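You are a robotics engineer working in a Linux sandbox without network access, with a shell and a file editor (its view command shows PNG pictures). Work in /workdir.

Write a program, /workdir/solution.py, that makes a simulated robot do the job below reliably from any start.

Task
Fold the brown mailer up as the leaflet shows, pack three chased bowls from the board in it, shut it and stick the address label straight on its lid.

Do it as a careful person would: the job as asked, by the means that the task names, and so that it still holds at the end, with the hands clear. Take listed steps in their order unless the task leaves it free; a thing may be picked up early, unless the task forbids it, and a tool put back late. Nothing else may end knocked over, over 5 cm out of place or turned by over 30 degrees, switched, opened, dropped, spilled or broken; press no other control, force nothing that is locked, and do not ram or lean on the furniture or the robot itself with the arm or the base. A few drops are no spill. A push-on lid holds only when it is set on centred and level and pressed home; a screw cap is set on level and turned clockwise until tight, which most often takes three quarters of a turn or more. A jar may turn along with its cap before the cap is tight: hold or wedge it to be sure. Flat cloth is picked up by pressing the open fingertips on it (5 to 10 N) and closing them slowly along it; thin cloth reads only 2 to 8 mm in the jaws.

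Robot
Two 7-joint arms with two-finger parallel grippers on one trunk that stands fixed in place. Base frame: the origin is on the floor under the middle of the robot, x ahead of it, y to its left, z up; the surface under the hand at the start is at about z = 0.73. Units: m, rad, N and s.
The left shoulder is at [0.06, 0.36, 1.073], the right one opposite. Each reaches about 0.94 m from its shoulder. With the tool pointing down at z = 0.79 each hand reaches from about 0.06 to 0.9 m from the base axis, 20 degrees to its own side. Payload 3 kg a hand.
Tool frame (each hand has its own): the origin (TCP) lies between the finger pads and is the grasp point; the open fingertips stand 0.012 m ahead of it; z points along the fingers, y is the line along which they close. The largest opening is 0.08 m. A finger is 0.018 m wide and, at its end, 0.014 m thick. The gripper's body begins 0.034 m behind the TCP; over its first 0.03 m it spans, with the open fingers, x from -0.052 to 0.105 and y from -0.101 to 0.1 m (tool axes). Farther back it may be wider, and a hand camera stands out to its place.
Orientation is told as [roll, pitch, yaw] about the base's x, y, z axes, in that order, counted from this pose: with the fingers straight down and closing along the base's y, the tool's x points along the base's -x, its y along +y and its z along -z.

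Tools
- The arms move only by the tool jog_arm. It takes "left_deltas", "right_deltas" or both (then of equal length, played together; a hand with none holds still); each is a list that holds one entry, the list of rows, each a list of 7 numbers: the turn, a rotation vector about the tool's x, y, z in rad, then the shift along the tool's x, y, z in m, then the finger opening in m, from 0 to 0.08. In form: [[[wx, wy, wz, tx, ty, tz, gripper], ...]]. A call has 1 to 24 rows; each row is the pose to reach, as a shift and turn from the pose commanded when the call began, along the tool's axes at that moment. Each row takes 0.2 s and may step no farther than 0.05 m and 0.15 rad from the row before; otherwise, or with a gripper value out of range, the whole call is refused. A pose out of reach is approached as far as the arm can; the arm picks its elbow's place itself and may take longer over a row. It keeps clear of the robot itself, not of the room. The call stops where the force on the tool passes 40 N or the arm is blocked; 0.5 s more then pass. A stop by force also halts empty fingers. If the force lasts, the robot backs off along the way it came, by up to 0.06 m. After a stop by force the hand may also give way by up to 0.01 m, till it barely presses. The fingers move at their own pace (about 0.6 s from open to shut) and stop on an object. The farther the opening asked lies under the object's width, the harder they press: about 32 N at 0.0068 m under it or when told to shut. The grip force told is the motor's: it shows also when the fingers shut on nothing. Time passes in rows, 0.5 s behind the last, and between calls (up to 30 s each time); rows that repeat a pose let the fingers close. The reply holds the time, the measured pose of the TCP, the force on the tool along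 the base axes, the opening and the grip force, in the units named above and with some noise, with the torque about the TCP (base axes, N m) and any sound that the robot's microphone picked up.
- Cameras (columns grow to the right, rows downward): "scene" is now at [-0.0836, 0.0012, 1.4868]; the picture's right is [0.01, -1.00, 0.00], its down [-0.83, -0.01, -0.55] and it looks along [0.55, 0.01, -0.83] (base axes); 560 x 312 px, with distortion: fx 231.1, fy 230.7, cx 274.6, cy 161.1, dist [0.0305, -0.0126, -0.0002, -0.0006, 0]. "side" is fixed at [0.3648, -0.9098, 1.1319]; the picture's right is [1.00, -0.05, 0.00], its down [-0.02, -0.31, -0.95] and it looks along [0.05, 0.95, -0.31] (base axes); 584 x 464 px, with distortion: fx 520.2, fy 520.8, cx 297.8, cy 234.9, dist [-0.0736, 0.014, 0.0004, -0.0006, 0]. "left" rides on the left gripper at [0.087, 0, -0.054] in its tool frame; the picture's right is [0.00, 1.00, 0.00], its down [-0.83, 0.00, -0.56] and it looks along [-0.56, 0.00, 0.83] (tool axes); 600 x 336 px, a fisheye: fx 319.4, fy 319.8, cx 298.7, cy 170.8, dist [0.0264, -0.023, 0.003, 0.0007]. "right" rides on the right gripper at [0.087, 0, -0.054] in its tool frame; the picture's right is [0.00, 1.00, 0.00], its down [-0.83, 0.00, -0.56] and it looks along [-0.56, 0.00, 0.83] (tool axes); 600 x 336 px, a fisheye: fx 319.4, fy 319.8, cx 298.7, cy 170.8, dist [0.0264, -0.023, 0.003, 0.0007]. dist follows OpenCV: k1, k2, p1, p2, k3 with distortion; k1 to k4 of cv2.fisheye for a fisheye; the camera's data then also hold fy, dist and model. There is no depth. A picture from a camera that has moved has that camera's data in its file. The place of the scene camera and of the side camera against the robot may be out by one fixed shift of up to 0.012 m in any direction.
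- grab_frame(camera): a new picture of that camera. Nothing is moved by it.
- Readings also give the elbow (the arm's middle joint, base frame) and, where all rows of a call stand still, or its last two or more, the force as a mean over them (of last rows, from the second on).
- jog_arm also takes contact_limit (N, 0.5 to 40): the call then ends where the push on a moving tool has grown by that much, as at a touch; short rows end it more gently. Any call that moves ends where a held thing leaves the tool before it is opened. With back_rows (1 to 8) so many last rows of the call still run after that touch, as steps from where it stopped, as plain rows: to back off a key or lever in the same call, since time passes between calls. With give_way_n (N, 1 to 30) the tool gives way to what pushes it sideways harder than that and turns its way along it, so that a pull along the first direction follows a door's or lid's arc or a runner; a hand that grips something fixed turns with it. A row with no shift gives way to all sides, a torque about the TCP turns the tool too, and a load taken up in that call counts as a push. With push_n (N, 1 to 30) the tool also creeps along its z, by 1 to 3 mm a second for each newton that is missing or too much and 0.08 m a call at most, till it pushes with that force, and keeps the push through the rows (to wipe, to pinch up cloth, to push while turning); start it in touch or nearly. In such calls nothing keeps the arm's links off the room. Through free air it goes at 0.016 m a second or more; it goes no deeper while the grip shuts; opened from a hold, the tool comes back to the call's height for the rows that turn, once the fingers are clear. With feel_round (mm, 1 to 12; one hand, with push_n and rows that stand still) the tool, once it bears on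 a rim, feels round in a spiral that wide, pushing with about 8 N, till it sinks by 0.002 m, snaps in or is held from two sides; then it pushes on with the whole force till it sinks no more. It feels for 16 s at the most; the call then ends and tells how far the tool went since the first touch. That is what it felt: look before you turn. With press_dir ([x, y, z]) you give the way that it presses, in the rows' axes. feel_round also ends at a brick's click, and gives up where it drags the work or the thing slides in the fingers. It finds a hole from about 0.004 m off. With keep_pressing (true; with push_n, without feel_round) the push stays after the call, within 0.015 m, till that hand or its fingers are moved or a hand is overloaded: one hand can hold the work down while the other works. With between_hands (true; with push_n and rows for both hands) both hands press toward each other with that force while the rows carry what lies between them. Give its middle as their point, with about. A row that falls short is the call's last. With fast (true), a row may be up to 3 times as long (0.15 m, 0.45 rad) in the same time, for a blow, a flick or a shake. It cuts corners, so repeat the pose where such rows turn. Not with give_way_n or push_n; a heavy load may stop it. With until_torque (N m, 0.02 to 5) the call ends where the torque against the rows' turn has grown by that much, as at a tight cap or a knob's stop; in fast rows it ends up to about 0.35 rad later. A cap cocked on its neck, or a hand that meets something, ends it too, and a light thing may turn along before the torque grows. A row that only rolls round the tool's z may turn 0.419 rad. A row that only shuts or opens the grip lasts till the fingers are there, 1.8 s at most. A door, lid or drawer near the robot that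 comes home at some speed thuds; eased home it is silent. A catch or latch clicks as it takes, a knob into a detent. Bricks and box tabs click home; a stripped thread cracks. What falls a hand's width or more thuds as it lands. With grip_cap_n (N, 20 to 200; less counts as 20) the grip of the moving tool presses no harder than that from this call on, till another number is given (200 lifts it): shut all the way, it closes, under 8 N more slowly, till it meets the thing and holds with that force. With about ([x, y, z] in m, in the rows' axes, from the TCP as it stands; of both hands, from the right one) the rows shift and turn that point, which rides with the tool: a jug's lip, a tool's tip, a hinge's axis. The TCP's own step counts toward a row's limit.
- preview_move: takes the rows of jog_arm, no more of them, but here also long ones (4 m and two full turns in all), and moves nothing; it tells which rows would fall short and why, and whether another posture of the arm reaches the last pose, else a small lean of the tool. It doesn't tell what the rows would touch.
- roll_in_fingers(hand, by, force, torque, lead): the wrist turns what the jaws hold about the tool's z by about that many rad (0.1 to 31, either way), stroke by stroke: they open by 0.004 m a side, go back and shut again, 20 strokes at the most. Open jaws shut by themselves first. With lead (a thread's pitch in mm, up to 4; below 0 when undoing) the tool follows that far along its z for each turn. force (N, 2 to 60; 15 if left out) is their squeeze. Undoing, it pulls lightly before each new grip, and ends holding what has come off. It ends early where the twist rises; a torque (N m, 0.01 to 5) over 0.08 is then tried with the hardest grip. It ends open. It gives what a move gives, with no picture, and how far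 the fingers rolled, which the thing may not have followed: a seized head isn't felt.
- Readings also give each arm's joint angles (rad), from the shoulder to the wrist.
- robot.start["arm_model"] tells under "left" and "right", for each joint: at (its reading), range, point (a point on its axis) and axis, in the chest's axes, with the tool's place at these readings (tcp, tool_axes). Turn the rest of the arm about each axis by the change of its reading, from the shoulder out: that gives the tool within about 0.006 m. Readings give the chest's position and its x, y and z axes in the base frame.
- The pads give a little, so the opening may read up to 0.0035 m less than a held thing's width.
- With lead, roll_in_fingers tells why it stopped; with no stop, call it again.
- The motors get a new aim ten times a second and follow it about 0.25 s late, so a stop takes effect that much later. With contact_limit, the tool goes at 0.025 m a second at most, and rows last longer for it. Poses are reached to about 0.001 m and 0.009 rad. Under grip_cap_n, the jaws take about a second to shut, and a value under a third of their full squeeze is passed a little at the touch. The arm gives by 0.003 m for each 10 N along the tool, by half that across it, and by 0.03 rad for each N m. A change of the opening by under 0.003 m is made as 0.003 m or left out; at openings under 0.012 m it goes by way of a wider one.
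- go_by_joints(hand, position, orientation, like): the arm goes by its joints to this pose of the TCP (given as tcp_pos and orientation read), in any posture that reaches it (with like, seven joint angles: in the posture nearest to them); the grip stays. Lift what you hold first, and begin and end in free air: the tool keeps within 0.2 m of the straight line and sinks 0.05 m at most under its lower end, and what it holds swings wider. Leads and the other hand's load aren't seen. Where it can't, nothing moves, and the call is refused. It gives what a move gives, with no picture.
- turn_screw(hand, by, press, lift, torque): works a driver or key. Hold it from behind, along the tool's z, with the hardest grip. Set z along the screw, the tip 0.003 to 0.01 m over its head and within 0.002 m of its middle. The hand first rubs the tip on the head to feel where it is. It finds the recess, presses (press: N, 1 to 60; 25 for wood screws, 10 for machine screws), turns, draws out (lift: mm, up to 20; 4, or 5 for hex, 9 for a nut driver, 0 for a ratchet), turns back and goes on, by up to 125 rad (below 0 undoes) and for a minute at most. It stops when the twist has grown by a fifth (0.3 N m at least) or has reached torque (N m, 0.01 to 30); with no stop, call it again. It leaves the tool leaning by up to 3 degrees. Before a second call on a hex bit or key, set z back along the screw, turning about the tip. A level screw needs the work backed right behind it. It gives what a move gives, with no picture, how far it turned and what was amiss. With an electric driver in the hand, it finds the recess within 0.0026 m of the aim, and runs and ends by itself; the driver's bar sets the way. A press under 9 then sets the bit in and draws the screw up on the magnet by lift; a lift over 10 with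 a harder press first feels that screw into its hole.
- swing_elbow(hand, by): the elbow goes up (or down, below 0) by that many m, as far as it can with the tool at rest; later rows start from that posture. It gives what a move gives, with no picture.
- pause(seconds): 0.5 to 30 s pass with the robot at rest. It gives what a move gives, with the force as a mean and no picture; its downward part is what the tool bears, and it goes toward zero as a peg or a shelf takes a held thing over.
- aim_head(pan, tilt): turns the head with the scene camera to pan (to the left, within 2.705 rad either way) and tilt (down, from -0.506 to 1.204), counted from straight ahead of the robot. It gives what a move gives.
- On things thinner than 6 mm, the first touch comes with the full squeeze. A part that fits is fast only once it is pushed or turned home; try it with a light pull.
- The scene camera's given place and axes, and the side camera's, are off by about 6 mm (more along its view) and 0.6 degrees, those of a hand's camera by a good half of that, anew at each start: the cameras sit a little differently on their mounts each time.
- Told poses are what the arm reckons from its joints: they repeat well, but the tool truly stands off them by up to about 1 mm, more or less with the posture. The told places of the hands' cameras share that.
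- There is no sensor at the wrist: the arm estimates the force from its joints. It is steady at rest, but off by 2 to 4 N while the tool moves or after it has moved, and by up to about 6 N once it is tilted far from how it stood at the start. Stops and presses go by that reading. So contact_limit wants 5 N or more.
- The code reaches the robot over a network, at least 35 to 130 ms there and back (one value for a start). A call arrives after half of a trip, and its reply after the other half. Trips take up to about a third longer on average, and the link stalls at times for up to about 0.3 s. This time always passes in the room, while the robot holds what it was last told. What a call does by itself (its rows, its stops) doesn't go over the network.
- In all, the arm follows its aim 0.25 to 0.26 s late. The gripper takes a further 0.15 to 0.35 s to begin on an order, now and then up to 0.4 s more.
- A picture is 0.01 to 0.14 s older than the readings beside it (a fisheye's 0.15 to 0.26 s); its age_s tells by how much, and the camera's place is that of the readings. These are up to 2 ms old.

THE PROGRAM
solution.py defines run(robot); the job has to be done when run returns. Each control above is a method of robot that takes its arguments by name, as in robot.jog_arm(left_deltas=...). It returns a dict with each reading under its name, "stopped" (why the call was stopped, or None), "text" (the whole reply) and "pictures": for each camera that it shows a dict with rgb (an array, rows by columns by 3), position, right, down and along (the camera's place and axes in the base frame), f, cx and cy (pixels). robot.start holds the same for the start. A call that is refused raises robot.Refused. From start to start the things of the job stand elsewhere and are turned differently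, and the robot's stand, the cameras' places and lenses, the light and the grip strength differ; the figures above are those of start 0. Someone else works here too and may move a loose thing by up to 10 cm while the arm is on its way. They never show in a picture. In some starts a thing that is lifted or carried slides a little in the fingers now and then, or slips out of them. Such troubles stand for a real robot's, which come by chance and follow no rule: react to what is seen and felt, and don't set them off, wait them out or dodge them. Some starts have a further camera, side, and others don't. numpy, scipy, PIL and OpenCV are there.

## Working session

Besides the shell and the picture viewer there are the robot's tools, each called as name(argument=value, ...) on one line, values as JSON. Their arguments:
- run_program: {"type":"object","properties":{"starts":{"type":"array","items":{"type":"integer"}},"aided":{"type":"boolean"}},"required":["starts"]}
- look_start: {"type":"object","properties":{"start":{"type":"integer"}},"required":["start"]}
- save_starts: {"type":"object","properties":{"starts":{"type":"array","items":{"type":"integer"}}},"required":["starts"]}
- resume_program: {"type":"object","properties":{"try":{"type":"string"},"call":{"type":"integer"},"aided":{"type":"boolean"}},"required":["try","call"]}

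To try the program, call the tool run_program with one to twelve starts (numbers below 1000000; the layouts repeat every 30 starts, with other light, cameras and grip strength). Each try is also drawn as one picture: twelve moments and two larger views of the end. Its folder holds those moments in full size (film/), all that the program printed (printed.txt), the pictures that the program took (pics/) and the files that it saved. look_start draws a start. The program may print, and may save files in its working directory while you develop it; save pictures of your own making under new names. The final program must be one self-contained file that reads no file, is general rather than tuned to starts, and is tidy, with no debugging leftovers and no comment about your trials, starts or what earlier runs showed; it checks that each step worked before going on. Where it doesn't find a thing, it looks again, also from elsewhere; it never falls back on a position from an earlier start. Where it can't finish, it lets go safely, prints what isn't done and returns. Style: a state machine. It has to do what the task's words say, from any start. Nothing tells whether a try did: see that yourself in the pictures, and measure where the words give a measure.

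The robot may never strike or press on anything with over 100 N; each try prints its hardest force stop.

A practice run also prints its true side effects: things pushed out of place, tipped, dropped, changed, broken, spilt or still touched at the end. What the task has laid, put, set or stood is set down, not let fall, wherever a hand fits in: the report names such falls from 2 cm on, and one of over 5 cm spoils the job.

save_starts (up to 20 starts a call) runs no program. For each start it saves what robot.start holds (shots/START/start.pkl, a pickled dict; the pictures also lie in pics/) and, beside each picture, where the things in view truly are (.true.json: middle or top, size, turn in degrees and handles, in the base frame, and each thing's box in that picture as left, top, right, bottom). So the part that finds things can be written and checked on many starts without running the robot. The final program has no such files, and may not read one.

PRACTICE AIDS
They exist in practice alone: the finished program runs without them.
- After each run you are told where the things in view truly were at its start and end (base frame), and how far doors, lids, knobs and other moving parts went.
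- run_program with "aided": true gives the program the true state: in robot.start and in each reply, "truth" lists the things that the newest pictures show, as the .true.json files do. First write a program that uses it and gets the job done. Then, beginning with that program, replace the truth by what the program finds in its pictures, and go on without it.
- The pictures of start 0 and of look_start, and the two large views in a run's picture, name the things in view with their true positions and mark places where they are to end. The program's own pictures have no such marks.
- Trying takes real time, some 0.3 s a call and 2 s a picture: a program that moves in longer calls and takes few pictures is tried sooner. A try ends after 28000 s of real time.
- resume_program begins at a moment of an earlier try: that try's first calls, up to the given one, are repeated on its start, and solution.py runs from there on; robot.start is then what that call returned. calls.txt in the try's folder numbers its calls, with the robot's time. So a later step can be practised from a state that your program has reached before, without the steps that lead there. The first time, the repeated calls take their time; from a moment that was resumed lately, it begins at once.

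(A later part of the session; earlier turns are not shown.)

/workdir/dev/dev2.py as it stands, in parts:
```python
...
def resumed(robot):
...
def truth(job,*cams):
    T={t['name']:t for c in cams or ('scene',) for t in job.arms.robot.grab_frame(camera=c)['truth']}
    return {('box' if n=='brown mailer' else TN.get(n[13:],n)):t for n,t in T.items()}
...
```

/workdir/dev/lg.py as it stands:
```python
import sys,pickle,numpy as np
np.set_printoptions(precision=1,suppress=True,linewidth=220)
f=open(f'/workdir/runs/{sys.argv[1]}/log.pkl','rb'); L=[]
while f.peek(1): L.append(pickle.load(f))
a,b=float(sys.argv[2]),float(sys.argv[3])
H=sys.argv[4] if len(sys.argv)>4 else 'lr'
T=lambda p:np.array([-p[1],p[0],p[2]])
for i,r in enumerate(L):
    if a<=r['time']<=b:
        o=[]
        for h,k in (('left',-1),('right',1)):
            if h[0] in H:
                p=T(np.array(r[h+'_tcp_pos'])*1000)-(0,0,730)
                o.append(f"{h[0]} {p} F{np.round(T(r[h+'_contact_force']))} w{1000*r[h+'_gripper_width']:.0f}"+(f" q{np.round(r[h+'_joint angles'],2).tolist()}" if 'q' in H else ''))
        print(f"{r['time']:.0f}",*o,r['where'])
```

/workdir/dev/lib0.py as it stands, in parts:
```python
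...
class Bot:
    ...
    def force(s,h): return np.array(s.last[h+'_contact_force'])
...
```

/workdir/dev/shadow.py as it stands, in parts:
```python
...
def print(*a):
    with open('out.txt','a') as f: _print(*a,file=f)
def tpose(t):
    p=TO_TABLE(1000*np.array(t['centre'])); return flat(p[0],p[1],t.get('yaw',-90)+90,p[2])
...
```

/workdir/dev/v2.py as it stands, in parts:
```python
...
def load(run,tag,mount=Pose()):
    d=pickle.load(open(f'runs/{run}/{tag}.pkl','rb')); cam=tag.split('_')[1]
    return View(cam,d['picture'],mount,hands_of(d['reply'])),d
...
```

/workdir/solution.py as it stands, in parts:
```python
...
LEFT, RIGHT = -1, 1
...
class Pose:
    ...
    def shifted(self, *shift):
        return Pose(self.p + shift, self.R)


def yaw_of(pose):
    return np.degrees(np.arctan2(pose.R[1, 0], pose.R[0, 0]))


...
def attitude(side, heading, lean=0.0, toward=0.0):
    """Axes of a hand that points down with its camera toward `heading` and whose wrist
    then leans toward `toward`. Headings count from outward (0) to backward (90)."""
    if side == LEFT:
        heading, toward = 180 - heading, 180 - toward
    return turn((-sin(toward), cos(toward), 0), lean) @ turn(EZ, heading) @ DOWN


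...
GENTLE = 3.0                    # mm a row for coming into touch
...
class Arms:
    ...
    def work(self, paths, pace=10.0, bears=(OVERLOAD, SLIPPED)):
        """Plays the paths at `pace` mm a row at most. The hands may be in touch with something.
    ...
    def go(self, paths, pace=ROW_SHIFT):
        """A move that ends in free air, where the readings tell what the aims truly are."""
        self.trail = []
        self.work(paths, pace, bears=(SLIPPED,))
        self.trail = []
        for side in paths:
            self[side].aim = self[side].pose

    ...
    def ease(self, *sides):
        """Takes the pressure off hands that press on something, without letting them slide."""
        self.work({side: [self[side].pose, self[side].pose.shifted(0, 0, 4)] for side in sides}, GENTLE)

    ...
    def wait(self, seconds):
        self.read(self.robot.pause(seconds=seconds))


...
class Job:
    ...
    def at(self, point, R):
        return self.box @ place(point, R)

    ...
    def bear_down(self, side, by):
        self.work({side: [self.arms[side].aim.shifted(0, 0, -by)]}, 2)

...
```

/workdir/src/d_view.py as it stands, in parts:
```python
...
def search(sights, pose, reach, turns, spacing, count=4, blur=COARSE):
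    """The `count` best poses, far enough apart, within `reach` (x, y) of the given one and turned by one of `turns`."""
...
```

View /workdir/runs/113_start69/film/11_307s.png

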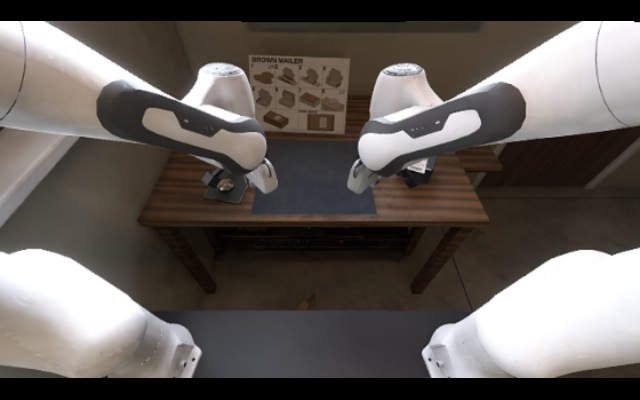

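```bash
cd /workdir; grep -H "passed its limit at \([6-9][0-9]\|[12][0-9][0-9]\) N" runs/*/out.txt | cut -c1-200; python3 - <<'E'
import pickle,glob,re
for p in sorted(glob.glob('/workdir/runs/*/log.pkl')):
    n=int(p.split('/')[-2][:3])
    if n<80: continue
    try:
        f=open(p,'rb'); L=[]
        while f.peek(1): L.append(pickle.load(f))
    except Exception as e: continue
    for r in L:
        if isinstance(r,dict) and r.get('stopped'):
            m=re.search(r'at (\d+) N',r['stopped'])
            if m and int(m[1])>=50: print(p.split('/')[-2],r['time'],r['where'],r['stopped'][:80])
E
```

```text
runs/071_start0/out.txt:   !! stopped in row 4 (right hand): the force on the tool passed its limit at 60 N (the readings are from after the stop); the commande t=48 slide:13<bring_to_edge:9
runs/071_start0/out.txt:   !! stopped in row 3 (left hand): the force on the tool passed its limit at 76 N (the readings are from after the stop); the commanded t=50 slide:13<bring_to_edge:9
runs/071_start0/out.txt:Trouble: stopped in row 3 (left hand): the force on the tool passed its limit at 76 N (the readings are from after the stop); the commanded pose is now the measured one
runs/071_start14/out.txt:   !! stopped in row 6 (left hand): the force on the tool passed its limit at 60 N (the readings are from after the stop); the commanded t=135 lift_front:8
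runs/071_start14/out.txt:Trouble: stopped in row 6 (left hand): the force on the tool passed its limit at 60 N (the readings are from after the stop); the commanded pose is now the measured one
runs/071_start14/out.txt:   !! stopped in row 6 (left hand): the force on the tool passed its limit at 79 N (the readings are from after the stop); the commanded t=167 lift_front:8
runs/071_start14/out.txt:Trouble: stopped in row 6 (left hand): the force on the tool passed its limit at 79 N (the readings are from after the stop); the commanded pose is now the measured one
runs/071_start14/out.txt:   !! stopped in row 6 (left hand): the force on the tool passed its limit at 104 N (the readings are from after the stop); the commande t=200 lift_front:8
runs/071_start14/out.txt:Trouble: stopped in row 6 (left hand): the force on the tool passed its limit at 104 N (the readings are from after the stop); the commanded pose is now the measured one
runs/071_start2/out.txt:   !! stopped in row 3 (left hand): the force on the tool passed its limit at 79 N (the readings are from after the stop); the commanded t=60 slide:13<bring_to_edge:9
runs/071_start2/out.txt:   !! stopped in row 7 (right hand): the force on the tool passed its limit at 91 N (the readings are from after the stop); the commande t=86 slide:13<bring_to_edge:9
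runs/071_start21/out.txt:   !! stopped in row 11 (left hand): the force on the tool passed its limit at 60 N (the readings are from after the stop); the commande t=150 crease_front:14
runs/071_start7/out.txt:   !! stopped in row 6 (left hand): the force on the tool passed its limit at 77 N (the readings are from after the stop); the commanded t=97 slide:13<bring_to_edge:9
runs/074_start0/out.txt:   !! stopped in row 2 (left hand): the force on the tool passed its limit at 76 N (the readings are from after the stop); the commanded t=238 succeeds:2<withdraw:10
runs/074_start0/out.txt:   !! stopped in row 5 (left hand): the force on the tool passed its limit at 104 N (the readings are from after the stop); the commande t=261 pinch_front:3<crease_back:7
runs/074_start0/out.txt:Trouble: stopped in row 5 (left hand): the force on the tool passed its limit at 104 N (the readings are from after the stop); the commanded pose is now the measured one
runs/074_start0/out.txt:   !! stopped in row 5 (left hand): the force on the tool passed its limit at 88 N (the readings are from after the stop); the commanded t=275 pinch_front:3<crease_back:7
runs/074_start0/out.txt:Trouble: stopped in row 5 (left hand): the force on the tool passed its limit at 88 N (the readings are from after the stop); the commanded pose is now the measured one
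runs/074_start14/out.txt:   !! stopped in row 2 (left hand): the force on the tool passed its limit at 68 N (the readings are from after the stop); the commanded t=167 lift_front:17<succeeds:2
runs/074_start21/out.txt:   !! stopped in row 8 (left hand): the force on the tool passed its limit at 62 N (the readings are from after the stop); the commanded t=162 crease_back:15<succeeds:2
runs/082_start17/out.txt:   !! stopped in row 20 (right hand): the force on the tool passed its limit at 130 N (the readings are from after the stop); the comman t=44 slide:5<bring_to_edge:9
runs/082_start17/out.txt:Trouble: stopped in row 20 (right hand): the force on the tool passed its limit at 130 N (the readings are from after the stop); the commanded pose is now the measured one
runs/082_start17/out.txt:   !! stopped in row 20 (right hand): the force on the tool passed its limit at 136 N (the readings are from after the stop); the comman t=61 slide:5<bring_to_edge:9
runs/082_start17/out.txt:Trouble: stopped in row 20 (right hand): the force on the tool passed its limit at 136 N (the readings are from after the stop); the commanded pose is now the measured one
runs/082_start17/out.txt:   !! stopped in row 20 (right hand): the force on the tool passed its limit at 191 N (the readings are from after the stop); the comman t=77 slide:5<bring_to_edge:9
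runs/082_start17/out.txt:Trouble: stopped in row 20 (right hand): the force on the tool passed its limit at 191 N (the readings are from after the stop); the commanded pose is now the measured one
runs/082_start21/out.txt:   !! stopped (left hand): the force on the tool passed its limit at 184 N (the readings are from after the stop); the commanded pose is t=281 push_back_over:7<succeeds:2
runs/082_start21/out.txt:Trouble: stopped (left hand): the force on the tool passed its limit at 184 N (the readings are from after the stop); the commanded pose is now the measured one
runs/083_start21/out.txt:   !! stopped (left hand): the force on the tool passed its limit at 116 N (the readings are from after the stop); the commanded pose is t=283 
runs/085_start21/out.txt:   !! stopped in row 6 (left hand): the force on the tool passed its limit at 77 N (the readings are from after the stop); the commanded t=282 
runs/089_start20/out.txt:   !! stopped (right hand): the force on the tool passed its limit at 105 N (the readings are from after the stop); the commanded pose i t=415 pinch_front:2
runs/113_start69/out.txt:   !! stopped in row 1 (left hand): the force on the tool passed its limit at 148 N (the readings are from after the stop); the commande t=263 push_back_over:15<succeeds:2
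082_start17 44.0 slide:5<bring_to_edge:9 stopped in row 20 (right hand): the force on the tool passed its limit at 130 N 
082_start17 60.8 slide:5<bring_to_edge:9 stopped in row 20 (right hand): the force on the tool passed its limit at 136 N 
082_start17 76.9 slide:5<bring_to_edge:9 stopped in row 20 (right hand): the force on the tool passed its limit at 191 N 
082_start21 280.8 push_back_over:7<succeeds:2 stopped (left hand): the force on the tool passed its limit at 184 N (the readin
083_start21 282.8  stopped (left hand): the force on the tool passed its limit at 116 N (the readin
085_start21 282.5  stopped in row 6 (left hand): the force on the tool passed its limit at 77 N (th
086_start17 304.7 succeeds:2<withdraw:10 stopped in row 3 (right hand): the force on the tool passed its limit at 55 N (t
088_start20 409.5  stopped in row 1 (left hand): the force on the tool passed its limit at 50 N (th
089_start20 415.0 pinch_front:2 stopped (right hand): the force on the tool passed its limit at 105 N (the readi
113_start69 263.0 push_back_over:15<succeeds:2 stopped in row 1 (left hand): the force on the tool passed its limit at 148 N (t
```

```bash
cd /workdir; python3 dev/lg.py 082_start21 270 290 lrq | cut -c1-330; dev/o 082_start21 200 | tail -22; echo; dev/o 083_start21 200 | tail; echo; dev/o 085_start21 200 | tail; diff <(grep -A16 "def push_back_over" runs/082_start21/solution.py) <(grep -A16 "def push_back_over" src/e_job.py)
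```

```text
274 l [-275.   560.6   87.5] F[ 0. -1.  1.] w70 q[0.15, 0.36, 0.01, 2.36, -0.01, 0.43, -1.39] r [ 83.5 449.9 246.6] F[ 2.  0. -1.] w0 q[0.45, -0.08, 0.17, 2.42, 0.02, 0.79, -0.22] pin:2<push_back_over:6
275 l [-274.6  561.2   24.1] F[ 1. -2.  1.] w50 q[0.15, 0.53, 0.01, 2.32, -0.03, 0.3, -1.38] r [ 83.6 449.9 246.5] F[ 2.  0. -1.] w0 q[0.45, -0.08, 0.17, 2.42, 0.02, 0.79, -0.22] pin:3<push_back_over:6
277 l [-274.6  560.6   14.7] F[-2. -6. 16.] w50 q[0.15, 0.55, 0.01, 2.31, -0.03, 0.28, -1.38] r [ 83.6 449.6 246.7] F[ 2.  0. -1.] w0 q[0.45, -0.08, 0.17, 2.42, 0.02, 0.79, -0.22] pin:4<push_back_over:6
278 l [-274.6  560.6   14.7] F[-2. -6. 16.] w50 q[0.15, 0.55, 0.01, 2.31, -0.03, 0.28, -1.38] r [ 83.6 449.6 246.7] F[ 2.  0. -1.] w0 q[0.45, -0.08, 0.17, 2.42, 0.02, 0.79, -0.22] bear_down:1<pin:5
279 l [-274.6  560.6   14.7] F[-3. -7. 17.] w50 q[0.15, 0.55, 0.01, 2.31, -0.03, 0.28, -1.38] r [116.1 603.7 220.7] F[-0. -2. -2.] w0 q[0.36, 0.26, 0.06, 2.08, -0.08, 0.73, 0.07] push_back_over:7<succeeds:2
281 l [-274.8  561.4   14.8] F[-2. -2. -0.] w50 q[0.15, 0.55, 0.02, 2.31, -0.03, 0.28, -1.38] r [148.4 756.8 196.3] F[-0.  0. -0.] w0 q[0.3, 0.62, 0.0, 1.59, -0.07, 0.77, 0.35] push_back_over:7<succeeds:2
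282 l [-274.9  561.2   14.8] F[-2. -2. -0.] w50 q[0.15, 0.55, 0.01, 2.31, -0.03, 0.28, -1.38] r [147.9 748.3 245.2] F[ 1.  1. -2.] w0 q[0.3, 0.54, 0.0, 1.6, -0.07, 0.85, 0.35] lift:6<succeeds:2
286 l [-274.9  561.6  242.4] F[-1. -2.  1.] w50 q[0.12, 0.02, 0.05, 2.32, -0.0, 0.8, -1.4] r [148.  748.5 245.1] F[ 1.  0. -1.] w0 q[0.3, 0.54, 0.0, 1.6, -0.07, 0.85, 0.35] lift:6<succeeds:2
288 l [-274.7  561.6  242.2] F[-0. -2.  2.] w50 q[0.12, 0.02, 0.05, 2.32, -0.0, 0.8, -1.4] r [ 83.  450.2 246.8] F[ 1.  2. -0.] w0 q[0.54, -0.08, 0.08, 2.42, 0.0, 0.79, -0.2] rest:2<look:3
crease the front wall, attempt 1
   <15 t152> M=-81,590,-0 d=-0,-0,-0 e=1,1,-0 q1.3
   <17 t187> M=-80,592,-1 d=1,2,-1 e=1,1,-1 q1.4 F=92(92) LFE=-29(-28) RFE=-29(-28)
start the back crease, attempt 1
   <19 t232> M=-77,560,-1 d=3,0,-1 e=1,1,-1 q1.4 F=89(89) B=22
lift the back wall, attempt 1
   <21 t270> M=-77,561,0 d=-0,1,1 e=2,1,-1 q1.4 B=46
crease the back wall, attempt 1
   !! stopped (left hand): the force on the tool passed its limit at 184 N 
Trouble: stopped (left hand): the force on the tool passed its limit at 184 N 
   <23 t291> M=-77,499,-21 d=-1,-62,-21 e=1,1,-0 q1.4 F=90(89) B=44
crease the back wall, attempt 2
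   !! right hand out of reach, approached as far as the arm can: row 17 (row 17: the arm would meet the other arm; short by 0.01 m and 0 t=308 push_back_over:9
Trouble: out of reach, approached as far as the arm can: row 17 (row 17: the arm would meet the other arm; short by 0.01 m and 0.035 rad)
   <25 t323> M=-77,497,-22 d=1,-2,-1 e=2,1,-1 q1.2 F=90(89) B=54
crease the back wall, attempt 3
   !! right hand out of reach, approached as far as the arm can: row 15 (row 15: the arm would meet the other arm; short by 0.012 m and  t=339 push_back_over:9
   !! the left forearm leant on something, up to 19 N t=339 push_back_over:9
Trouble: out of reach, approached as far as the arm can: row 15 (row 15: the arm would meet the other arm; short by 0.012 m and 0.035 rad)
   !! the left forearm leant on something, up to 17 N t=343 succeeds:2<withdraw:10
   <27 t354> M=-78,496,-22 d=-0,-1,-0 e=2,1,0 q1.2 F=90(89) B=56
Not done: crease the back wall; fold the left ears in; raise the left side; roll the left side in; fold the right ears in; raise the right side; roll the right side in; pack the bowls; fold the tuck f

after 280.7 [-79. 560.   2.] 1.0 0 {'left front ear': -28, 'front': 89, 'back': 46} [-2.7 -5.8 15.8] [147.8 757.1 196.6]
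   !! stopped (left hand): the force on the tool passed its limit at 116 N 
later 282.8 [-85. 533.   2.] -10.0 0 {'left front ear': -28, 'front': 89, 'back': 44} [-0.6 -0.4  0.4] [147.8 757.2 196.6]
withdrawn 288.2 [-85. 533.   2.] -10.0 0 {'left front ear': -28} [-0.9 -1.1  0.1] [148.1 748.3 245.9]
right rests 290.3 [-85. 533.   2.] -10.0 0 {'right front ear': -28, 'left front ear': -28} [-0.7 -0.6  0.6] [ 82.5 450.7 246.4]
left rests 292.3 [-85. 533.   2.] -10.0 0 {'left front ear': -28, 'right front ear': -28, 'front': 89} [-1.1  0.2  0.2] [ 83.4 450.4 246.6]

 [16.3 16.3 16.3 16.2 16.3 16.3 16.2 16.1]]
pin 3 383.8 [-81. 530.   2.] -10.0 [-1.9 -6.2 16.1] [-276.4  566.2   14.8]
[[-1.8 -1.9 -1.8 -1.7 -1.8 -1.7 -1.8 -1.7]
 [-4.4 -4.4 -4.3 -4.3 -4.4 -4.3 -4.4 -4.2]
 [15.2 15.2 15.1 15.2 15.2 15.2 15.2 15.1]]
pin 4 409.9 [-81. 530.   2.] -11.0 [-1.7 -4.2 15.1] [-276.1  565.7   14.7]
[[-0.8 -0.8 -0.8 -0.7 -0.7 -0.9 -0.7 -0.6]
 [-7.3 -7.3 -7.2 -7.3 -7.2 -7.2 -7.2 -7.1]
 [16.2 16.  16.1 16.1 16.1 16.  16.1 16. ]]
pin 5 436.1 [-81. 530.   2.] -11.0 [-0.6 -7.1 16. ] [-274.3  569.4   14.9]
```

```bash
cd /workdir; for r in 083_start21 084_start21 085_start21; do echo "== $r"; [ -d runs/$r ] && (cat runs/$r/out.txt | cut -c1-200 | head -40; tail -32 runs/$r/solution.py); done; cat src/d_layout.py
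```

```text
== 083_start21
after 280.7 [-79. 560.   2.] 1.0 0 {'left front ear': -28, 'front': 89, 'back': 46} [-2.7 -5.8 15.8] [147.8 757.1 196.6]
   !! stopped (left hand): the force on the tool passed its limit at 116 N (the readings are from after the stop); the commanded pose is t=283 
later 282.8 [-85. 533.   2.] -10.0 0 {'left front ear': -28, 'front': 89, 'back': 44} [-0.6 -0.4  0.4] [147.8 757.2 196.6]
withdrawn 288.2 [-85. 533.   2.] -10.0 0 {'left front ear': -28} [-0.9 -1.1  0.1] [148.1 748.3 245.9]
right rests 290.3 [-85. 533.   2.] -10.0 0 {'right front ear': -28, 'left front ear': -28} [-0.7 -0.6  0.6] [ 82.5 450.7 246.4]
left rests 292.3 [-85. 533.   2.] -10.0 0 {'left front ear': -28, 'right front ear': -28, 'front': 89} [-1.1  0.2  0.2] [ 83.4 450.4 246.6]

    def label_on_lid(self):
        return self.scene.find_label(self.scene.views(LEFT, RIGHT), self.box @ Pose((0, 0, RIM - 2)), (66, 24))

    def press_label(self, label):
        """Dabs the label down all over, from its stuck end on."""
        def tip(x, y, z):
            return label @ place((x, y, z), attitude(RIGHT, -90))

        spots = [(x, y) for y in (30, 10, -10, -30) for x in (-15, 15)]
        self.travel(RIGHT, tip(*spots[0], 60))
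        self.go({RIGHT: [0, tip(*spots[0], 12)]}, 15)
        self.work({RIGHT: [tip(*spot, z) for spot in spots for z in (8, -5, -5, -5, 8)]}, 5)
        self.go({RIGHT: [tip(*spots[-1], 60)]}, 20)


def run(robot):
    Job(robot).run()
def run(robot):
    job=resumed(robot); a=job.arms
    def tr(tag):
        T=truth(job,'scene'); b=tpose(T['box']); print(tag,a.reply['time'],b.p,round(yaw_of(b),1),T['box'].get('tilt'),{k:round(t['now']) for k,t in T.items() if 'now' in t and abs(t['now'])>3},a[LEFT].force,a[RIGHT].pose.p)
    first=job.angles['back']; start=(job.box@back_push(first,215)).shifted(0,10,-22)
    try: a.travel(RIGHT,job.outward(start,RIGHT,170,-30,50))
    except Failed as t: print(t)
    tr('after')
    a.wait(2); tr('later')
    job.withdraw(); tr('withdrawn')
    job.rest(RIGHT); tr('right rests')
    job.rest(LEFT); tr('left rests')

STATE={'box': ([-76.98900185387328, 560.723302244917, 0.0], [[0.9999989566730949, -0.0014445250850840133, 0.0], [0.0014445250850840133, 0.9999989566730949, 0.0], [0.0, 0.0, 1.0]]), 'angles': {'base': 0.0, 'front': 89.0, 'back': 46.0, 'lid': 0.0, 'tuck': 0.0, 'left front ear': -29.0, 'left back ear': 0.0, 'left wing': 0.0, 'left outer': 0.0, 'left top': 0.0, 'left inner': 0.0, 'right front ear': -29.0, 'right back ear': 0.0, 'right wing': 0.0, 'right outer': 0.0, 'right top': 0.0, 'right inner': 0.0}, 'edge': 514.7145878374255, 'board': ([-478.919325098187, 756.2144821039144, 10.0], [[0.9750015447443534, -0.22219808222872856, 0.0], [0.22219808222872856, 0.9750015447443534, 0.0], [0.0, 0.0, 1.0]]), 'label': ([221.7969305004777, 697.0649232520354, 75.0], [[0.9941969605710116, -0.10757510674576518, 0.0], [0.10757510674576518, 0.9941969605710116, 0.0], [0.0, 0.0, 1.0000000000000002]]), 'loose': [[-457.8105072864578, 663.5893353532008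, 32.0], [-478.919325098187, 756.2144821039144, 32.0], [-500.02814290991626, 848.839628854628, 32.0]], 'packed': [], 'mounts': {'scene': ([0.0, 0.0, 0.0], [[1.0, 0.0, 0.0], [0.0, 1.0, 0.0], [0.0, 0.0, 1.0]]), 'left': ([-0.15458702384806622, 1.4507440853589804, -1.1066246116582832], [[0.9999970392516442, 0.0006231816100690851, -0.0023522611730652262], [-0.0006161375393362713, 0.9999953277594993, 0.0029941332141637956], [0.0023541160714924693, -0.0029926750328777563, 0.9999927509905606]]), 'right': ([3.083829315496456, -2.560460163093118, -1.0783863922193146], [[0.999966815719968, -0.008086979768101831, -0.0009839802324537648], [0.008091918864900094, 0.9999541338932604, 0.005123568957605305], [0.0009425009026107646, -0.005131361223863934, 0.9999863903194077]])}, 'redness': {'left': 0.4469563961029053, 'right': 0.3845701217651367}, 'holding': [], 'latched': [], 'aim': {-1: ([-274.98879527514606, 560.4372862780704, 7.499999999999999], [[-0.9999989566730949, -0.0014445250850837093, 0.0], [-0.0014445250850837093, 0.9999989566730949, 0.0], [0.0, 0.0, -1.0]]), 1: ([116.10000000000012, 603.7, 220.70000000000005], [[0.3955986340039473, -0.91842119636189, -0.0020559298153188894], [-0.9151963883206976, -0.3943951046475422, 0.08287383323344534], [-0.07692393372001734, -0.03090319568020123, -0.9965579265239876]])}}
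== 084_start21
lifted 279.8 [-79. 560.   2.] 1.0 0 [-0.4 -0.7 -1.4] [-274.8  560.5   35.1] [115.5 603.5 220.8]
after 281.5 [-79. 560.   2.] 1.0 0 [-0.4 -1.3 -0.8] [-274.9  560.6   35.1] [147.4 757.1 195.9]
later 283.1 [-79. 560.   2.] 1.0 0 [-0.3 -1.4 -0.7] [-274.9  560.4   35.1] [147.5 757.  195.9]
later 284.7 [-79. 560.   2.] 1.0 0 [-0.3 -1.3 -0.8] [-274.9  560.4   35.1] [147.5 757.  195.9]
later 286.3 [-79. 560.   2.] 1.0 0 [-0.3 -1.4 -0.8] [-274.9  560.4   35.1] [147.5 757.  195.9]
later 287.9 [-79. 560.   2.] 1.0 0 [-0.4 -1.4 -0.7] [-274.9  560.4   35.1] [147.5 757.  195.9]
        self.go({LEFT: [holder.shifted(0, 0, 20), self.outward(holder, LEFT, 60, 70, 110)]}, 25)
        self.go({RIGHT: [self.outward(self.arms[RIGHT].aim, RIGHT, 0, -10, 70)]}, 15)
        self.travel(LEFT, self.at((-200, 100, SAFE_HEIGHT), attitude(LEFT, 20)))

    def label_on_lid(self):
        return self.scene.find_label(self.scene.views(LEFT, RIGHT), self.box @ Pose((0, 0, RIM - 2)), (66, 24))

    def press_label(self, label):
        """Dabs the label down all over, from its stuck end on."""
        def tip(x, y, z):
            return label @ place((x, y, z), attitude(RIGHT, -90))

        spots = [(x, y) for y in (30, 10, -10, -30) for x in (-15, 15)]
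        self.travel(RIGHT, tip(*spots[0], 60))
        self.go({RIGHT: [0, tip(*spots[0], 12)]}, 15)
        self.work({RIGHT: [tip(*spot, z) for spot in spots for z in (8, -5, -5, -5, 8)]}, 5)
        self.go({RIGHT: [tip(*spots[-1], 60)]}, 20)


def run(robot):
    Job(robot).run()
def run(robot):
    job=resumed(robot); a=job.arms
    def tr(tag):
        T=truth(job,'scene'); b=tpose(T['box']); print(tag,a.reply['time'],b.p,round(yaw_of(b),1),T['box'].get('tilt'),a[LEFT].force,a[LEFT].pose.p,a[RIGHT].pose.p)
    first=job.angles['back']; start=(job.box@back_push(first,215)).shifted(0,10,-22)
    a.go({LEFT:[a[LEFT].pose.shifted(0,0,20)]}); tr('lifted')
    a.travel(RIGHT,job.outward(start,RIGHT,170,-30,50))
    tr('after')
    for _ in range(4): a.wait(1); tr('later')

STATE={'box': ([-76.98900185387328, 560.723302244917, 0.0], [[0.9999989566730949, -0.0014445250850840133, 0.0], [0.0014445250850840133, 0.9999989566730949, 0.0], [0.0, 0.0, 1.0]]), 'angles': {'base': 0.0, 'front': 89.0, 'back': 46.0, 'lid': 0.0, 'tuck': 0.0, 'left front ear': -29.0, 'left back ear': 0.0, 'left wing': 0.0, 'left outer': 0.0, 'left top': 0.0, 'left inner': 0.0, 'right front ear': -29.0, 'right back ear': 0.0, 'right wing': 0.0, 'right outer': 0.0, 'right top': 0.0, 'right inner': 0.0}, 'edge': 514.7145878374255, 'board': ([-478.919325098187, 756.2144821039144, 10.0], [[0.9750015447443534, -0.22219808222872856, 0.0], [0.22219808222872856, 0.9750015447443534, 0.0], [0.0, 0.0, 1.0]]), 'label': ([221.7969305004777, 697.0649232520354, 75.0], [[0.9941969605710116, -0.10757510674576518, 0.0], [0.10757510674576518, 0.9941969605710116, 0.0], [0.0, 0.0, 1.0000000000000002]]), 'loose': [[-457.8105072864578, 663.5893353532008, 32.0], [-478.919325098187, 756.2144821039144, 32.0], [-500.02814290991626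, 848.839628854628, 32.0]], 'packed': [], 'mounts': {'scene': ([0.0, 0.0, 0.0], [[1.0, 0.0, 0.0], [0.0, 1.0, 0.0], [0.0, 0.0, 1.0]]), 'left': ([-0.15458702384806622, 1.4507440853589804, -1.1066246116582832], [[0.9999970392516442, 0.0006231816100690851, -0.0023522611730652262], [-0.0006161375393362713, 0.9999953277594993, 0.0029941332141637956], [0.0023541160714924693, -0.0029926750328777563, 0.9999927509905606]]), 'right': ([3.083829315496456, -2.560460163093118, -1.0783863922193146], [[0.999966815719968, -0.008086979768101831, -0.0009839802324537648], [0.008091918864900094, 0.9999541338932604, 0.005123568957605305], [0.0009425009026107646, -0.005131361223863934, 0.9999863903194077]])}, 'redness': {'left': 0.4469563961029053, 'right': 0.3845701217651367}, 'holding': [], 'latched': [], 'aim': {-1: ([-274.98879527514606, 560.4372862780704, 7.499999999999999], [[-0.9999989566730949, -0.0014445250850837093, 0.0], [-0.0014445250850837093, 0.9999989566730949, 0.0], [0.0, 0.0, -1.0]]), 1: ([116.10000000000012, 603.7, 220.70000000000005], [[0.3955986340039473, -0.91842119636189, -0.0020559298153188894], [-0.9151963883206976, -0.3943951046475422, 0.08287383323344534], [-0.07692393372001734, -0.03090319568020123, -0.9965579265239876]])}}
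== 085_start21
lifted 279.8 [-79. 560.   2.] 1.0 [-0.4 -0.7 -1.4] [-274.8  560.5   35.1]
   !! stopped in row 6 (left hand): the force on the tool passed its limit at 77 N (the readings are from after the stop); the commanded t=282 
[[-1.3 -1.1 -1.1 -1.2 -1.2 -1.1 -1.1 -1.2]
 [-4.3 -4.2 -4.2 -4.2 -4.2 -4.2 -4.2 -4.1]
 [15.5 15.4 15.5 15.5 15.4 15.4 15.4 15.5]]
pin 0 305.5 [-80. 530.   2.] -10.0 [-1.2 -4.1 15.5] [-277.7  557.1   14.7]
[[-2.4 -2.4 -2.3 -2.2 -2.3 -2.3 -2.3 -2.3]
 [-5.2 -5.2 -5.3 -5.1 -5.2 -5.1 -5.1 -5.1]
 [15.4 15.4 15.4 15.4 15.4 15.4 15.4 15.4]]
pin 1 331.7 [-80. 530.   2.] -10.0 [-2.3 -5.1 15.4] [-274.6  565.8   14.7]
[[ 1.4  1.5  1.6  1.5  1.4  1.5  1.4  1.5]
 [-4.6 -4.6 -4.6 -4.5 -4.6 -4.6 -4.5 -4.5]
 [14.5 14.6 14.6 14.7 14.5 14.7 14.6 14.7]]
pin 2 357.7 [-80. 530.   2.] -10.0 [ 1.5 -4.5 14.7] [-273.5  565.1   14.8]
[[-2.  -2.  -2.  -2.  -2.  -2.  -1.9 -1.9]
 [-6.2 -6.2 -6.2 -6.1 -6.2 -6.1 -6.2 -6.2]
 [16.3 16.3 16.3 16.2 16.3 16.3 16.2 16.1]]
pin 3 383.8 [-81. 530.   2.] -10.0 [-1.9 -6.2 16.1] [-276.4  566.2   14.8]
[[-1.8 -1.9 -1.8 -1.7 -1.8 -1.7 -1.8 -1.7]
 [-4.4 -4.4 -4.3 -4.3 -4.4 -4.3 -4.4 -4.2]
 [15.2 15.2 15.1 15.2 15.2 15.2 15.2 15.1]]
pin 4 409.9 [-81. 530.   2.] -11.0 [-1.7 -4.2 15.1] [-276.1  565.7   14.7]
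[[-0.8 -0.8 -0.8 -0.7 -0.7 -0.9 -0.7 -0.6]
 [-7.3 -7.3 -7.2 -7.3 -7.2 -7.2 -7.2 -7.1]
 [16.2 16.  16.1 16.1 16.1 16.  16.1 16. ]]
pin 5 436.1 [-81. 530.   2.] -11.0 [-0.6 -7.1 16. ] [-274.3  569.4   14.9]

    def press_label(self, label):
        """Dabs the label down all over, from its stuck end on."""
        def tip(x, y, z):
            return label @ place((x, y, z), attitude(RIGHT, -90))

        spots = [(x, y) for y in (30, 10, -10, -30) for x in (-15, 15)]
        self.travel(RIGHT, tip(*spots[0], 60))
        self.go({RIGHT: [0, tip(*spots[0], 12)]}, 15)
        self.work({RIGHT: [tip(*spot, z) for spot in spots for z in (8, -5, -5, -5, 8)]}, 5)
        self.go({RIGHT: [tip(*spots[-1], 60)]}, 20)


def run(robot):
    Job(robot).run()
def run(robot):
    job=resumed(robot); a=job.arms
    def tr(tag):
        T=truth(job,'scene'); b=tpose(T['box']); print(tag,a.reply['time'],b.p,round(yaw_of(b),1),a[LEFT].force,a[LEFT].pose.p); job.scene.box=flat(b.p[0],b.p[1],yaw_of(b))
    a.go({LEFT:[a[LEFT].pose.shifted(0,0,20)]}); tr('lifted')
    for k in range(6):
        pose=job.at((-198+k%3-1,k%2,-4),attitude(LEFT,0))
        try:
            a.go({LEFT:[50,pose.shifted(0,0,16)]},20); a.work({LEFT:[pose]},GENTLE); job.bear_down(LEFT,np.clip((16-a[LEFT].force[2])/2.5,-2,3))
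            F=[]
            for _ in range(8): a.wait(2); F.append(a[LEFT].force)
            print(np.array(F).T)
        except Failed as t: print(t)
        tr(f'pin {k}')
        a.ease(LEFT); a.go({LEFT:[a[LEFT].pose.shifted(0,0,20)]})

STATE={'box': ([-76.98900185387328, 560.723302244917, 0.0], [[0.9999989566730949, -0.0014445250850840133, 0.0], [0.0014445250850840133, 0.9999989566730949, 0.0], [0.0, 0.0, 1.0]]), 'angles': {'base': 0.0, 'front': 89.0, 'back': 46.0, 'lid': 0.0, 'tuck': 0.0, 'left front ear': -29.0, 'left back ear': 0.0, 'left wing': 0.0, 'left outer': 0.0, 'left top': 0.0, 'left inner': 0.0, 'right front ear': -29.0, 'right back ear': 0.0, 'right wing': 0.0, 'right outer': 0.0, 'right top': 0.0, 'right inner': 0.0}, 'edge': 514.7145878374255, 'board': ([-478.919325098187, 756.2144821039144, 10.0], [[0.9750015447443534, -0.22219808222872856, 0.0], [0.22219808222872856, 0.9750015447443534, 0.0], [0.0, 0.0, 1.0]]), 'label': ([221.7969305004777, 697.0649232520354, 75.0], [[0.9941969605710116, -0.10757510674576518, 0.0], [0.10757510674576518, 0.9941969605710116, 0.0], [0.0, 0.0, 1.0000000000000002]]), 'loose': [[-457.8105072864578, 663.5893353532008, 32.0], [-478.919325098187, 756.2144821039144, 32.0], [-500.02814290991626, 848.839628854628, 32.0]], 'packed': [], 'mounts': {'scene': ([0.0, 0.0, 0.0], [[1.0, 0.0, 0.0], [0.0, 1.0, 0.0], [0.0, 0.0, 1.0]]), 'left': ([-0.15458702384806622, 1.4507440853589804, -1.1066246116582832], [[0.9999970392516442, 0.0006231816100690851, -0.0023522611730652262], [-0.0006161375393362713, 0.9999953277594993, 0.0029941332141637956], [0.0023541160714924693, -0.0029926750328777563, 0.9999927509905606]]), 'right': ([3.083829315496456, -2.560460163093118, -1.0783863922193146], [[0.999966815719968, -0.008086979768101831, -0.0009839802324537648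], [0.008091918864900094, 0.9999541338932604, 0.005123568957605305], [0.0009425009026107646, -0.005131361223863934, 0.9999863903194077]])}, 'redness': {'left': 0.4469563961029053, 'right': 0.3845701217651367}, 'holding': [], 'latched': [], 'aim': {-1: ([-274.98879527514606, 560.4372862780704, 7.499999999999999], [[-0.9999989566730949, -0.0014445250850837093, 0.0], [-0.0014445250850837093, 0.9999989566730949, 0.0], [0.0, 0.0, -1.0]]), 1: ([116.10000000000012, 603.7, 220.70000000000005], [[0.3955986340039473, -0.91842119636189, -0.0020559298153188894], [-0.9151963883206976, -0.3943951046475422, 0.08287383323344534], [-0.07692393372001734, -0.03090319568020123, -0.9965579265239876]])}}


# ---------------------------------------------------------------- what stands where

BOARD, FEEDER = vec(70, 150), vec(60, 59)       # half sizes
LABEL, LABEL_HEIGHT = vec(30, 40), 75.0
FEEDER_BEHIND_LABEL = 43.0
BOWL_RADIUS, BOWL_HEIGHT, BOARD_HEIGHT = 27.0, 22.0, 10.0
ROBOT_FRONT = 185.0             # the robot's platform ends short of this
TABLE_ROOM = 440.0              # the table is clear this far from its front edge


def flat(x, y, yaw=0.0, z=0.0):
    return Pose((x, y, z), turn(EZ, yaw))


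def along(outline, spacing):
    """Points along a closed outline, with the direction of the outline at each."""
    points, directions = [], []
    for a, b in zip(outline, np.roll(outline, -1, 0)):
        length = np.linalg.norm(b - a)
        if length > 0.5:
            count = max(round(length / spacing), 1)
            points += [a + (b - a) * (n + 0.5) / count for n in range(count)]
            directions += [(b - a) / length] * count
    return np.array(points), np.array(directions)


def rectangle(half):
    return np.array([(x * half[0], y * half[1], 0) for x, y in ((-1, -1), (1, -1), (1, 1), (-1, 1))])


def distance_to(pose, half, points):
    """How far the points lie outside a rectangle, seen from above; below zero inside."""
    beyond = np.abs(pose.inverse()(points)[..., :2]) - half
    return np.linalg.norm(np.maximum(beyond, 0), axis=-1) + np.minimum(beyond.max(-1), 0)


class Layout:
    """What is known of the mailer and of the things around it, in the working frame."""

    def __init__(self):
        self.box, self.angles = flat(0, 520), {name: 0.0 for name in PANELS}
        self.board = self.label = self.feeder = self.edge = None
        self.loose, self.packed = [], []    # the bowls' rims: outside the mailer, and inside it in its frame

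    def is_inside(self, bowl):
        return distance_to(self.box, (HALF_WIDTH, HALF_DEPTH), bowl) < -10

    def obstacles(self):
        bowls = [(flat(*bowl[:2]), vec(BOWL_RADIUS, BOWL_RADIUS)) for bowl in self.loose]
        return [(self.board, BOARD), (self.feeder, FEEDER), (self.label, LABEL), *bowls]

    def free_span(self, near, far):
        """From where to where the table is clear, from left to right, between these depths."""
        points = np.vstack([pose(along(rectangle(half), 10)[0]) for pose, half in self.obstacles()])
        x = points[:, 0] + np.sign(points[:, 0]) * 0.8 * np.abs(points[:, 1] - np.clip(points[:, 1], near, far))
        return x[x < 0].max(), x[x > 0].min()

    def free_way(self, goal):
        """Places of the flat blank on its way to `goal` that keep it off the other things."""
        rim = np.vstack([along(panel[3], 20)[0] for panel in PANELS.values()])
        pivot, first = vec(0, 40, 0), yaw_of(self.box)
        farthest = max(self.box(rim)[:, 1].max(), self.edge + TABLE_ROOM)

        def way(bulge):
            shares = np.linspace(0, 1, 13)[1:]
            return [Pose(self.box(pivot) + s * (goal(pivot) - self.box(pivot)) + 4 * s * (1 - s) * bulge,
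                         turn(EZ, first + s * wrap(yaw_of(goal) - first))) @ Pose(-pivot) for s in shares]

        def cost(bulge):
            points = np.array([pose(rim) for pose in way(bulge)])
            gaps = [distance_to(pose, half, points).min(1) for pose, half in self.obstacles()]
            gaps += [points[..., 1].min(1) - max(ROBOT_FRONT, self.edge - 70), farthest - points[..., 1].max(1)]
            return np.sum(np.maximum(18 - np.array(gaps), 0) ** 2) + 0.1 * np.linalg.norm(bulge)

        return way(min((vec(x, y, 0) for x in range(-75, 76, 25) for y in range(-50, 76, 25)), key=cost))
```

```bash
cd /workdir; cat dev/res; head -3 runs/083_start21/calls.txt; grep -n " 27[0-9]\.[0-9] s" runs/082_start21/calls.txt; cat dev/x16.py; sed -n '/^def attitude/,/^$/p;/^def place/,/^$/p' src/a_geo.py; cat dev/shadow.py | head -80
```

```text
#!/usr/bin/env python3
"""res RUN TIME extra.py|first[:last] -> builds solution.py to resume at the last call up to TIME"""
import sys,pickle,glob,os,subprocess,numpy as np,re
os.chdir('/workdir'); RUN,T=sys.argv[1],float(sys.argv[2])
f=open(f'runs/{RUN}/log.pkl','rb'); L=[]
while f.peek(1): L.append(pickle.load(f))
i=max(i for i,r in enumerate(L) if r['time']<=T+0.5); r=L[i]
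nxt=L[min(i+1,len(L)-1)]
S=nxt.get('job') if len(sys.argv)>4 else r.get('job')
P=lambda p:(np.array(p[0]).tolist(),np.array(p[1]).tolist())
if not S:
    exec(open('dev/dry0.py').read()); n=int(RUN.split('start')[1])%30; fk_=Fake(n,0,False); TT={t['name']:t for t in fk_.start['truth']}
    D=[pickle.load(open(p,'rb')) for p in sorted(glob.glob(f'runs/{RUN}/p*.pkl'))]; k=max(k for k,d in enumerate(D) if d['reply']['time']<=T+0.5); d=D[k]
    out=open(f'runs/{RUN}/out.txt').read(); m=[m for m in re.finditer(r'<\d+ t(\d+)> M=(\S+),(\S+),(\S+)',out) if float(m[1])<=T+1][-1]
    Q=lambda p:(p.p.tolist(),p.R.tolist())
    S=dict(box=Q(flat(*map(float,m.groups()[1:]))),angles={a:float(b) for a,b in d['expected'][2].items()},edge=float(re.search(r'edge (\d+)',out)[1]),board=Q(flat(*tpose(TT['board']).p[:2],yaw_of(tpose(TT['board'])),10)),label=Q(tpose(TT['address label'])),
      loose=[(tpose(t).p+(0,0,11)).tolist() for t in fk_.start['truth'] if 'bowl' in t['name']],packed=[],mounts={c:P(next(e['mount'] for e in D[7:] if c in e['picture'].get('camera',c) and e['picture']['f']==fk_.start['pictures'][c]['f'])) if 0 else P(pickle.load(open(sorted(glob.glob(f'runs/{RUN}/p*_{c}.pkl'))[4],'rb'))['mount']) for c in('left','right')},redness={a:float(b) for a,b in d['redness'].items()},holding=[],latched=[])
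S['aim']={k:P(a) for k,a in nxt['aim'].items()}
calls=[l.split() for l in open(f'runs/{RUN}/calls.txt')]; call=max(int(c[0]) for c in calls if c[0].isdigit() and float(c[1])<=r['time']+0.06)
x=sys.argv[3]
subprocess.run(['dev/mk3']+[x]*x.endswith('.py'))
with open('solution.py','a') as f:
    f.write(f'\nSTATE={S!r}\n')
    if not x.endswith('.py'): f.write(f'def run(robot): go_on(resumed(robot),{x.replace(":",",")})\n')
print("try",RUN,'call',call,'t',r['time'],r['where'])
1 2.6 s jog_arm
2 3.7 s aim_head
3 4.8 s pause
147:147 273.8 s go_by_joints
148:148 275.2 s jog_arm
149:149 276.9 s jog_arm
150:150 277.7 s jog_arm
151:151 279.0 s go_by_joints
def foot(job,tag,cams=('scene','right')):
    T=truth(job,*cams); a=[T.get('left '+k,{}).get('now') for k in SIDE_CHAIN]; h=job.arms[LEFT]; s=''
    if None not in a:
        c=np.cumsum(a); s=f'foot x={103.2+np.dot((53.2,6.7,54.4),cos(c)):.2f} z={1.5+np.dot((53.2,6.7,54.4),sin(c)):.2f}'
    print(tag,a,s,f'w={h.width:.1f} F={h.force} z={h.pose.p[2]:.1f}',*[f"{abbr(k)}={T[k]['now']}" for k in ('front','back','lid') if k in T],'box',T.get('box',{}).get('yaw'),T.get('box',{}).get('tilt'))
def cycle(self,twist,side=LEFT):
    def astride(z, twist=0):
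        return self.at((side * 100, -5, z), attitude(side, twist - 90))
    self.arms.grip(side, 15)
    self.go({side: [astride(14)]}, GENTLE)
    self.arms.grip(side, 10)
    self.work({side: [astride(8)]}, GENTLE); foot(self,'down8')
    for a in range(0,twist,5):
        self.work({side: [astride(8, angle) for angle in steps(a, a+5, 0.7)]}, GENTLE); foot(self,f'tw{a+5}')
        if self.arms.clicks: return True
    self.work({side: [astride(8)]}, GENTLE)
    self.work({side: [astride(3)]}, 2)
    self.wait(1); foot(self,'pressed')
    self.work({side: [astride(13)]}, GENTLE)
    return self.arms.clicks
def lean(self,angle):
    self.work({RIGHT:[(self.box @ lid_pinch(RIGHT, angle)).shifted(0, 0, -4)]},2); foot(self,f'lean{angle}')
def run(robot):
    job=self=resumed(robot); side=LEFT
    self.roll_side(side)
    self.arms.grip(side, 15)
    lean(self,89.5)
    if not (self.arms.clicks or cycle(self,15)):
        lean(self,87)
        cycle(self,15)
    self.arms.grip(side, 15)
    lean(self,93)
    self.work({side: [self.at((side * 100, -5, 3), attitude(side, - 90))]}, 2); foot(self,'pressed')
    self.work({side: [self.at((side * 100, -5, 13), attitude(side, - 90))]}, 2)
    self.arms.grip(side, 70)
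    self.go({side: [self.at((side * 100, -5, 100), attitude(side, - 90))]}, 20)
    self.let_go(RIGHT); foot(self,'end',('scene','right','left'))
def attitude(side, heading, lean=0.0, toward=0.0):
    """Axes of a hand that points down with its camera toward `heading` and whose wrist
    then leans toward `toward`. Headings count from outward (0) to backward (90)."""
    if side == LEFT:
        heading, toward = 180 - heading, 180 - toward
    return turn((-sin(toward), cos(toward), 0), lean) @ turn(EZ, heading) @ DOWN

def place(point, R, on_tool=(0, 0, TIP)):
    """The tool pose with axes R that brings the tool's point `on_tool` to `point`."""
    return Pose(np.asarray(point, float) - R @ np.asarray(on_tool, float), R)


# ---- dev: vision with the truth beside it
_print=print
def print(*a):
    with open('out.txt','a') as f: _print(*a,file=f)
def tpose(t):
    p=TO_TABLE(1000*np.array(t['centre'])); return flat(p[0],p[1],t.get('yaw',-90)+90,p[2])
def err(a,b):
    d=b.inverse()@a; return f'{d.p[0]:.0f},{d.p[1]:.0f},{yaw_of(d):.0f}'
def abbr(k): return ''.join(w[0] for w in k.split()).upper()
class Scene(Scene):
    n=0; truth={}; bowls=[]; card_redness={}
    def view(s,c):
        g=s.arms.robot.grab_frame(camera=c); s.n+=1
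        for t in g.get('truth') or []: s.truth[t['name']]=(s.arms.reply['time'],t)
        s.bowls=[tpose(t).p for t in g.get('truth') or [] if 'bowl' in t['name']] or s.bowls
        pickle.dump({'picture':g['pictures'][c],'truth':g.get('truth'),'reply':{k:v for k,v in s.arms.reply.items() if k not in('pictures','truth')},'expected':(s.box.p,s.box.R,dict(s.angles)),'mount':(s.mounts[c].p,s.mounts[c].R),'redness':s.card_redness,'where':where()},open(f'p{s.n:02d}_{c}.pkl','wb'))
        return View(c,g['pictures'][c],s.mounts[c],s.arms.hands.values())
    def fresh(s,name):
        t,x=s.truth.get(name,(-9,None)); return x if t==s.arms.reply['time'] else None
    def take_stock(s,*a):
        try: super().take_stock(*a)
        finally: print('   stock',f'M={s.box.p[:2]} y{yaw_of(s.box):.0f} edge',s.edge and round(s.edge),*[f'{n[-6:]} e{err(p,tpose(s.truth[n][1]))}' for n,p in (('brown mailer',s.box),('board',s.board),('address label',s.label)) if p and n in s.truth],*[s.mounts[c].p for c in HAND.values()])
    def follow(s,views,creases,held=False):
        old=s.box; seen=super().follow(views,creases,held); names=[n for c in creases for n in (c[:1] if isinstance(c,tuple) else (c,))]
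        T={TN[k[13:]]:s.fresh(k)['now'] for k in s.truth if k.startswith('brown mailer ') and s.fresh(k) and 'now' in s.fresh(k)}; M=s.fresh('brown mailer')
        print(f'   <{s.n} t{s.arms.reply["time"]:.0f}> M={s.box.p[0]:.0f},{s.box.p[1]:.0f},{yaw_of(s.box):.0f} d={err(s.box,old)}',f'e={err(s.box,tpose(M))}' if M else '',f'q{clearness(s.sights(views,s.angles),s.box):.1f}'+' NOT SEEN'*(not seen),
              *[f'{abbr(k)}={s.angles[k]:.0f}'+(f'({T[k]:.0f})' if k in T else '') for k in s.angles if k in names or abs(T.get(k,s.angles[k])-s.angles[k])>6])
        return seen
    def find_loose_bowls(s,v):
        super().find_loose_bowls(v); print(f'   <{s.n}> loose',*[f'{b[0]:.0f},{b[1]:.0f}'+(f'(e{min(np.linalg.norm((b-t)[:2]) for t in s.bowls):.0f})' if s.bowls else '') for b in s.loose])
    def find_packed_bowls(s,v):
        super().find_packed_bowls(v); print('   packed',*[f'{b[0]:.0f},{b[1]:.0f}' for b in s.packed])
    def find_label(s,views,near,reach):
        p=super().find_label(views,near,reach); t=s.fresh('address label')
        print(f'   <{s.n}> label',p and err(p,near),p and t and f"e={p.p-tpose(t).p} y{yaw_of(p)-yaw_of(tpose(t)):.0f} t{t['tilt']}"); return p
```

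```bash
cd /workdir; cat > dev/x17.py <<'E'
def run(robot):
    job=resumed(robot); a=job.arms
    def tr(tag):
        T=truth(job,'scene'); b=tpose(T['box']); print(tag,a.reply['time'],b.p,round(yaw_of(b),1),a[LEFT].force,a[LEFT].pose.p)
        return b
    a.go({LEFT:[a[LEFT].pose.shifted(0,0,20)]}); b0=tr('lifted')
    for k,(lean,dx,dy) in enumerate([(10,0,0),(10,-1,1),(10,1,0),(10,2,-1),(10,-2,0),(0,0,0),(0,-1,0),(0,1,1)]):
        pose=job.at((-198+dx,dy,-4+1.5*(lean>0)),attitude(LEFT,0,lean))
        try:
            a.go({LEFT:[50,pose.shifted(0,0,16)]},20); a.work({LEFT:[pose]},GENTLE); job.bear_down(LEFT,np.clip((16-a[LEFT].force[2])/2.5,-2,3))
            for _ in range(3): a.wait(2)
            print(a[LEFT].force)
            a.ease(LEFT)
        except Failed as t: print(t)
        b=tr(f'pin {k} lean {lean}')
        a.go({LEFT:[a[LEFT].pose.shifted(0,0,20)]})
        if np.linalg.norm(b.p-b0.p)>8: break
E
dev/mk3 x17.py; grep "^STATE=" runs/085_start21/solution.py >> solution.py; sed -n '/^def resumed/,/^def /p' dev/dev2.py dev/shadow.py; tail -3 runs/085_start21/calls.txt | head -1; grep -n "279" runs/085_start21/calls.txt
```

```text
def resumed(robot):
    job=Job(robot); s=job.scene; S=STATE; P=lambda p:Pose(p[0],np.array(p[1]))
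    s.box=P(S['box']); s.angles.update(S['angles']); s.edge=S['edge']; s.board=P(S['board']); s.set_label(P(S['label'])); s.loose=[np.array(b) for b in S['loose']]; s.packed=[np.array(b) for b in S['packed']]
    s.mounts.update({c:P(m) for c,m in S['mounts'].items()}); s.card_redness=S['redness']; job.holding=set(S['holding']); job.berth=P(S.get('berth') or S['box']); job.latched=set(S['latched'])
    for k,h in job.arms.hands.items():
        if robot.start[h.name+'_finger_force']>5: h.opening=0.0
        h.grips=k in job.holding
        a=P(S['aim'][k])
        if np.linalg.norm(a.p-h.pose.p)<15: h.aim=a
    return job
def go_on(job,first,last=99):
237 436.1 s grab_frame
151:151 279.0 s go_by_joints
152:152 279.8 s jog_arm
153:153 279.9 s grab_frame
```

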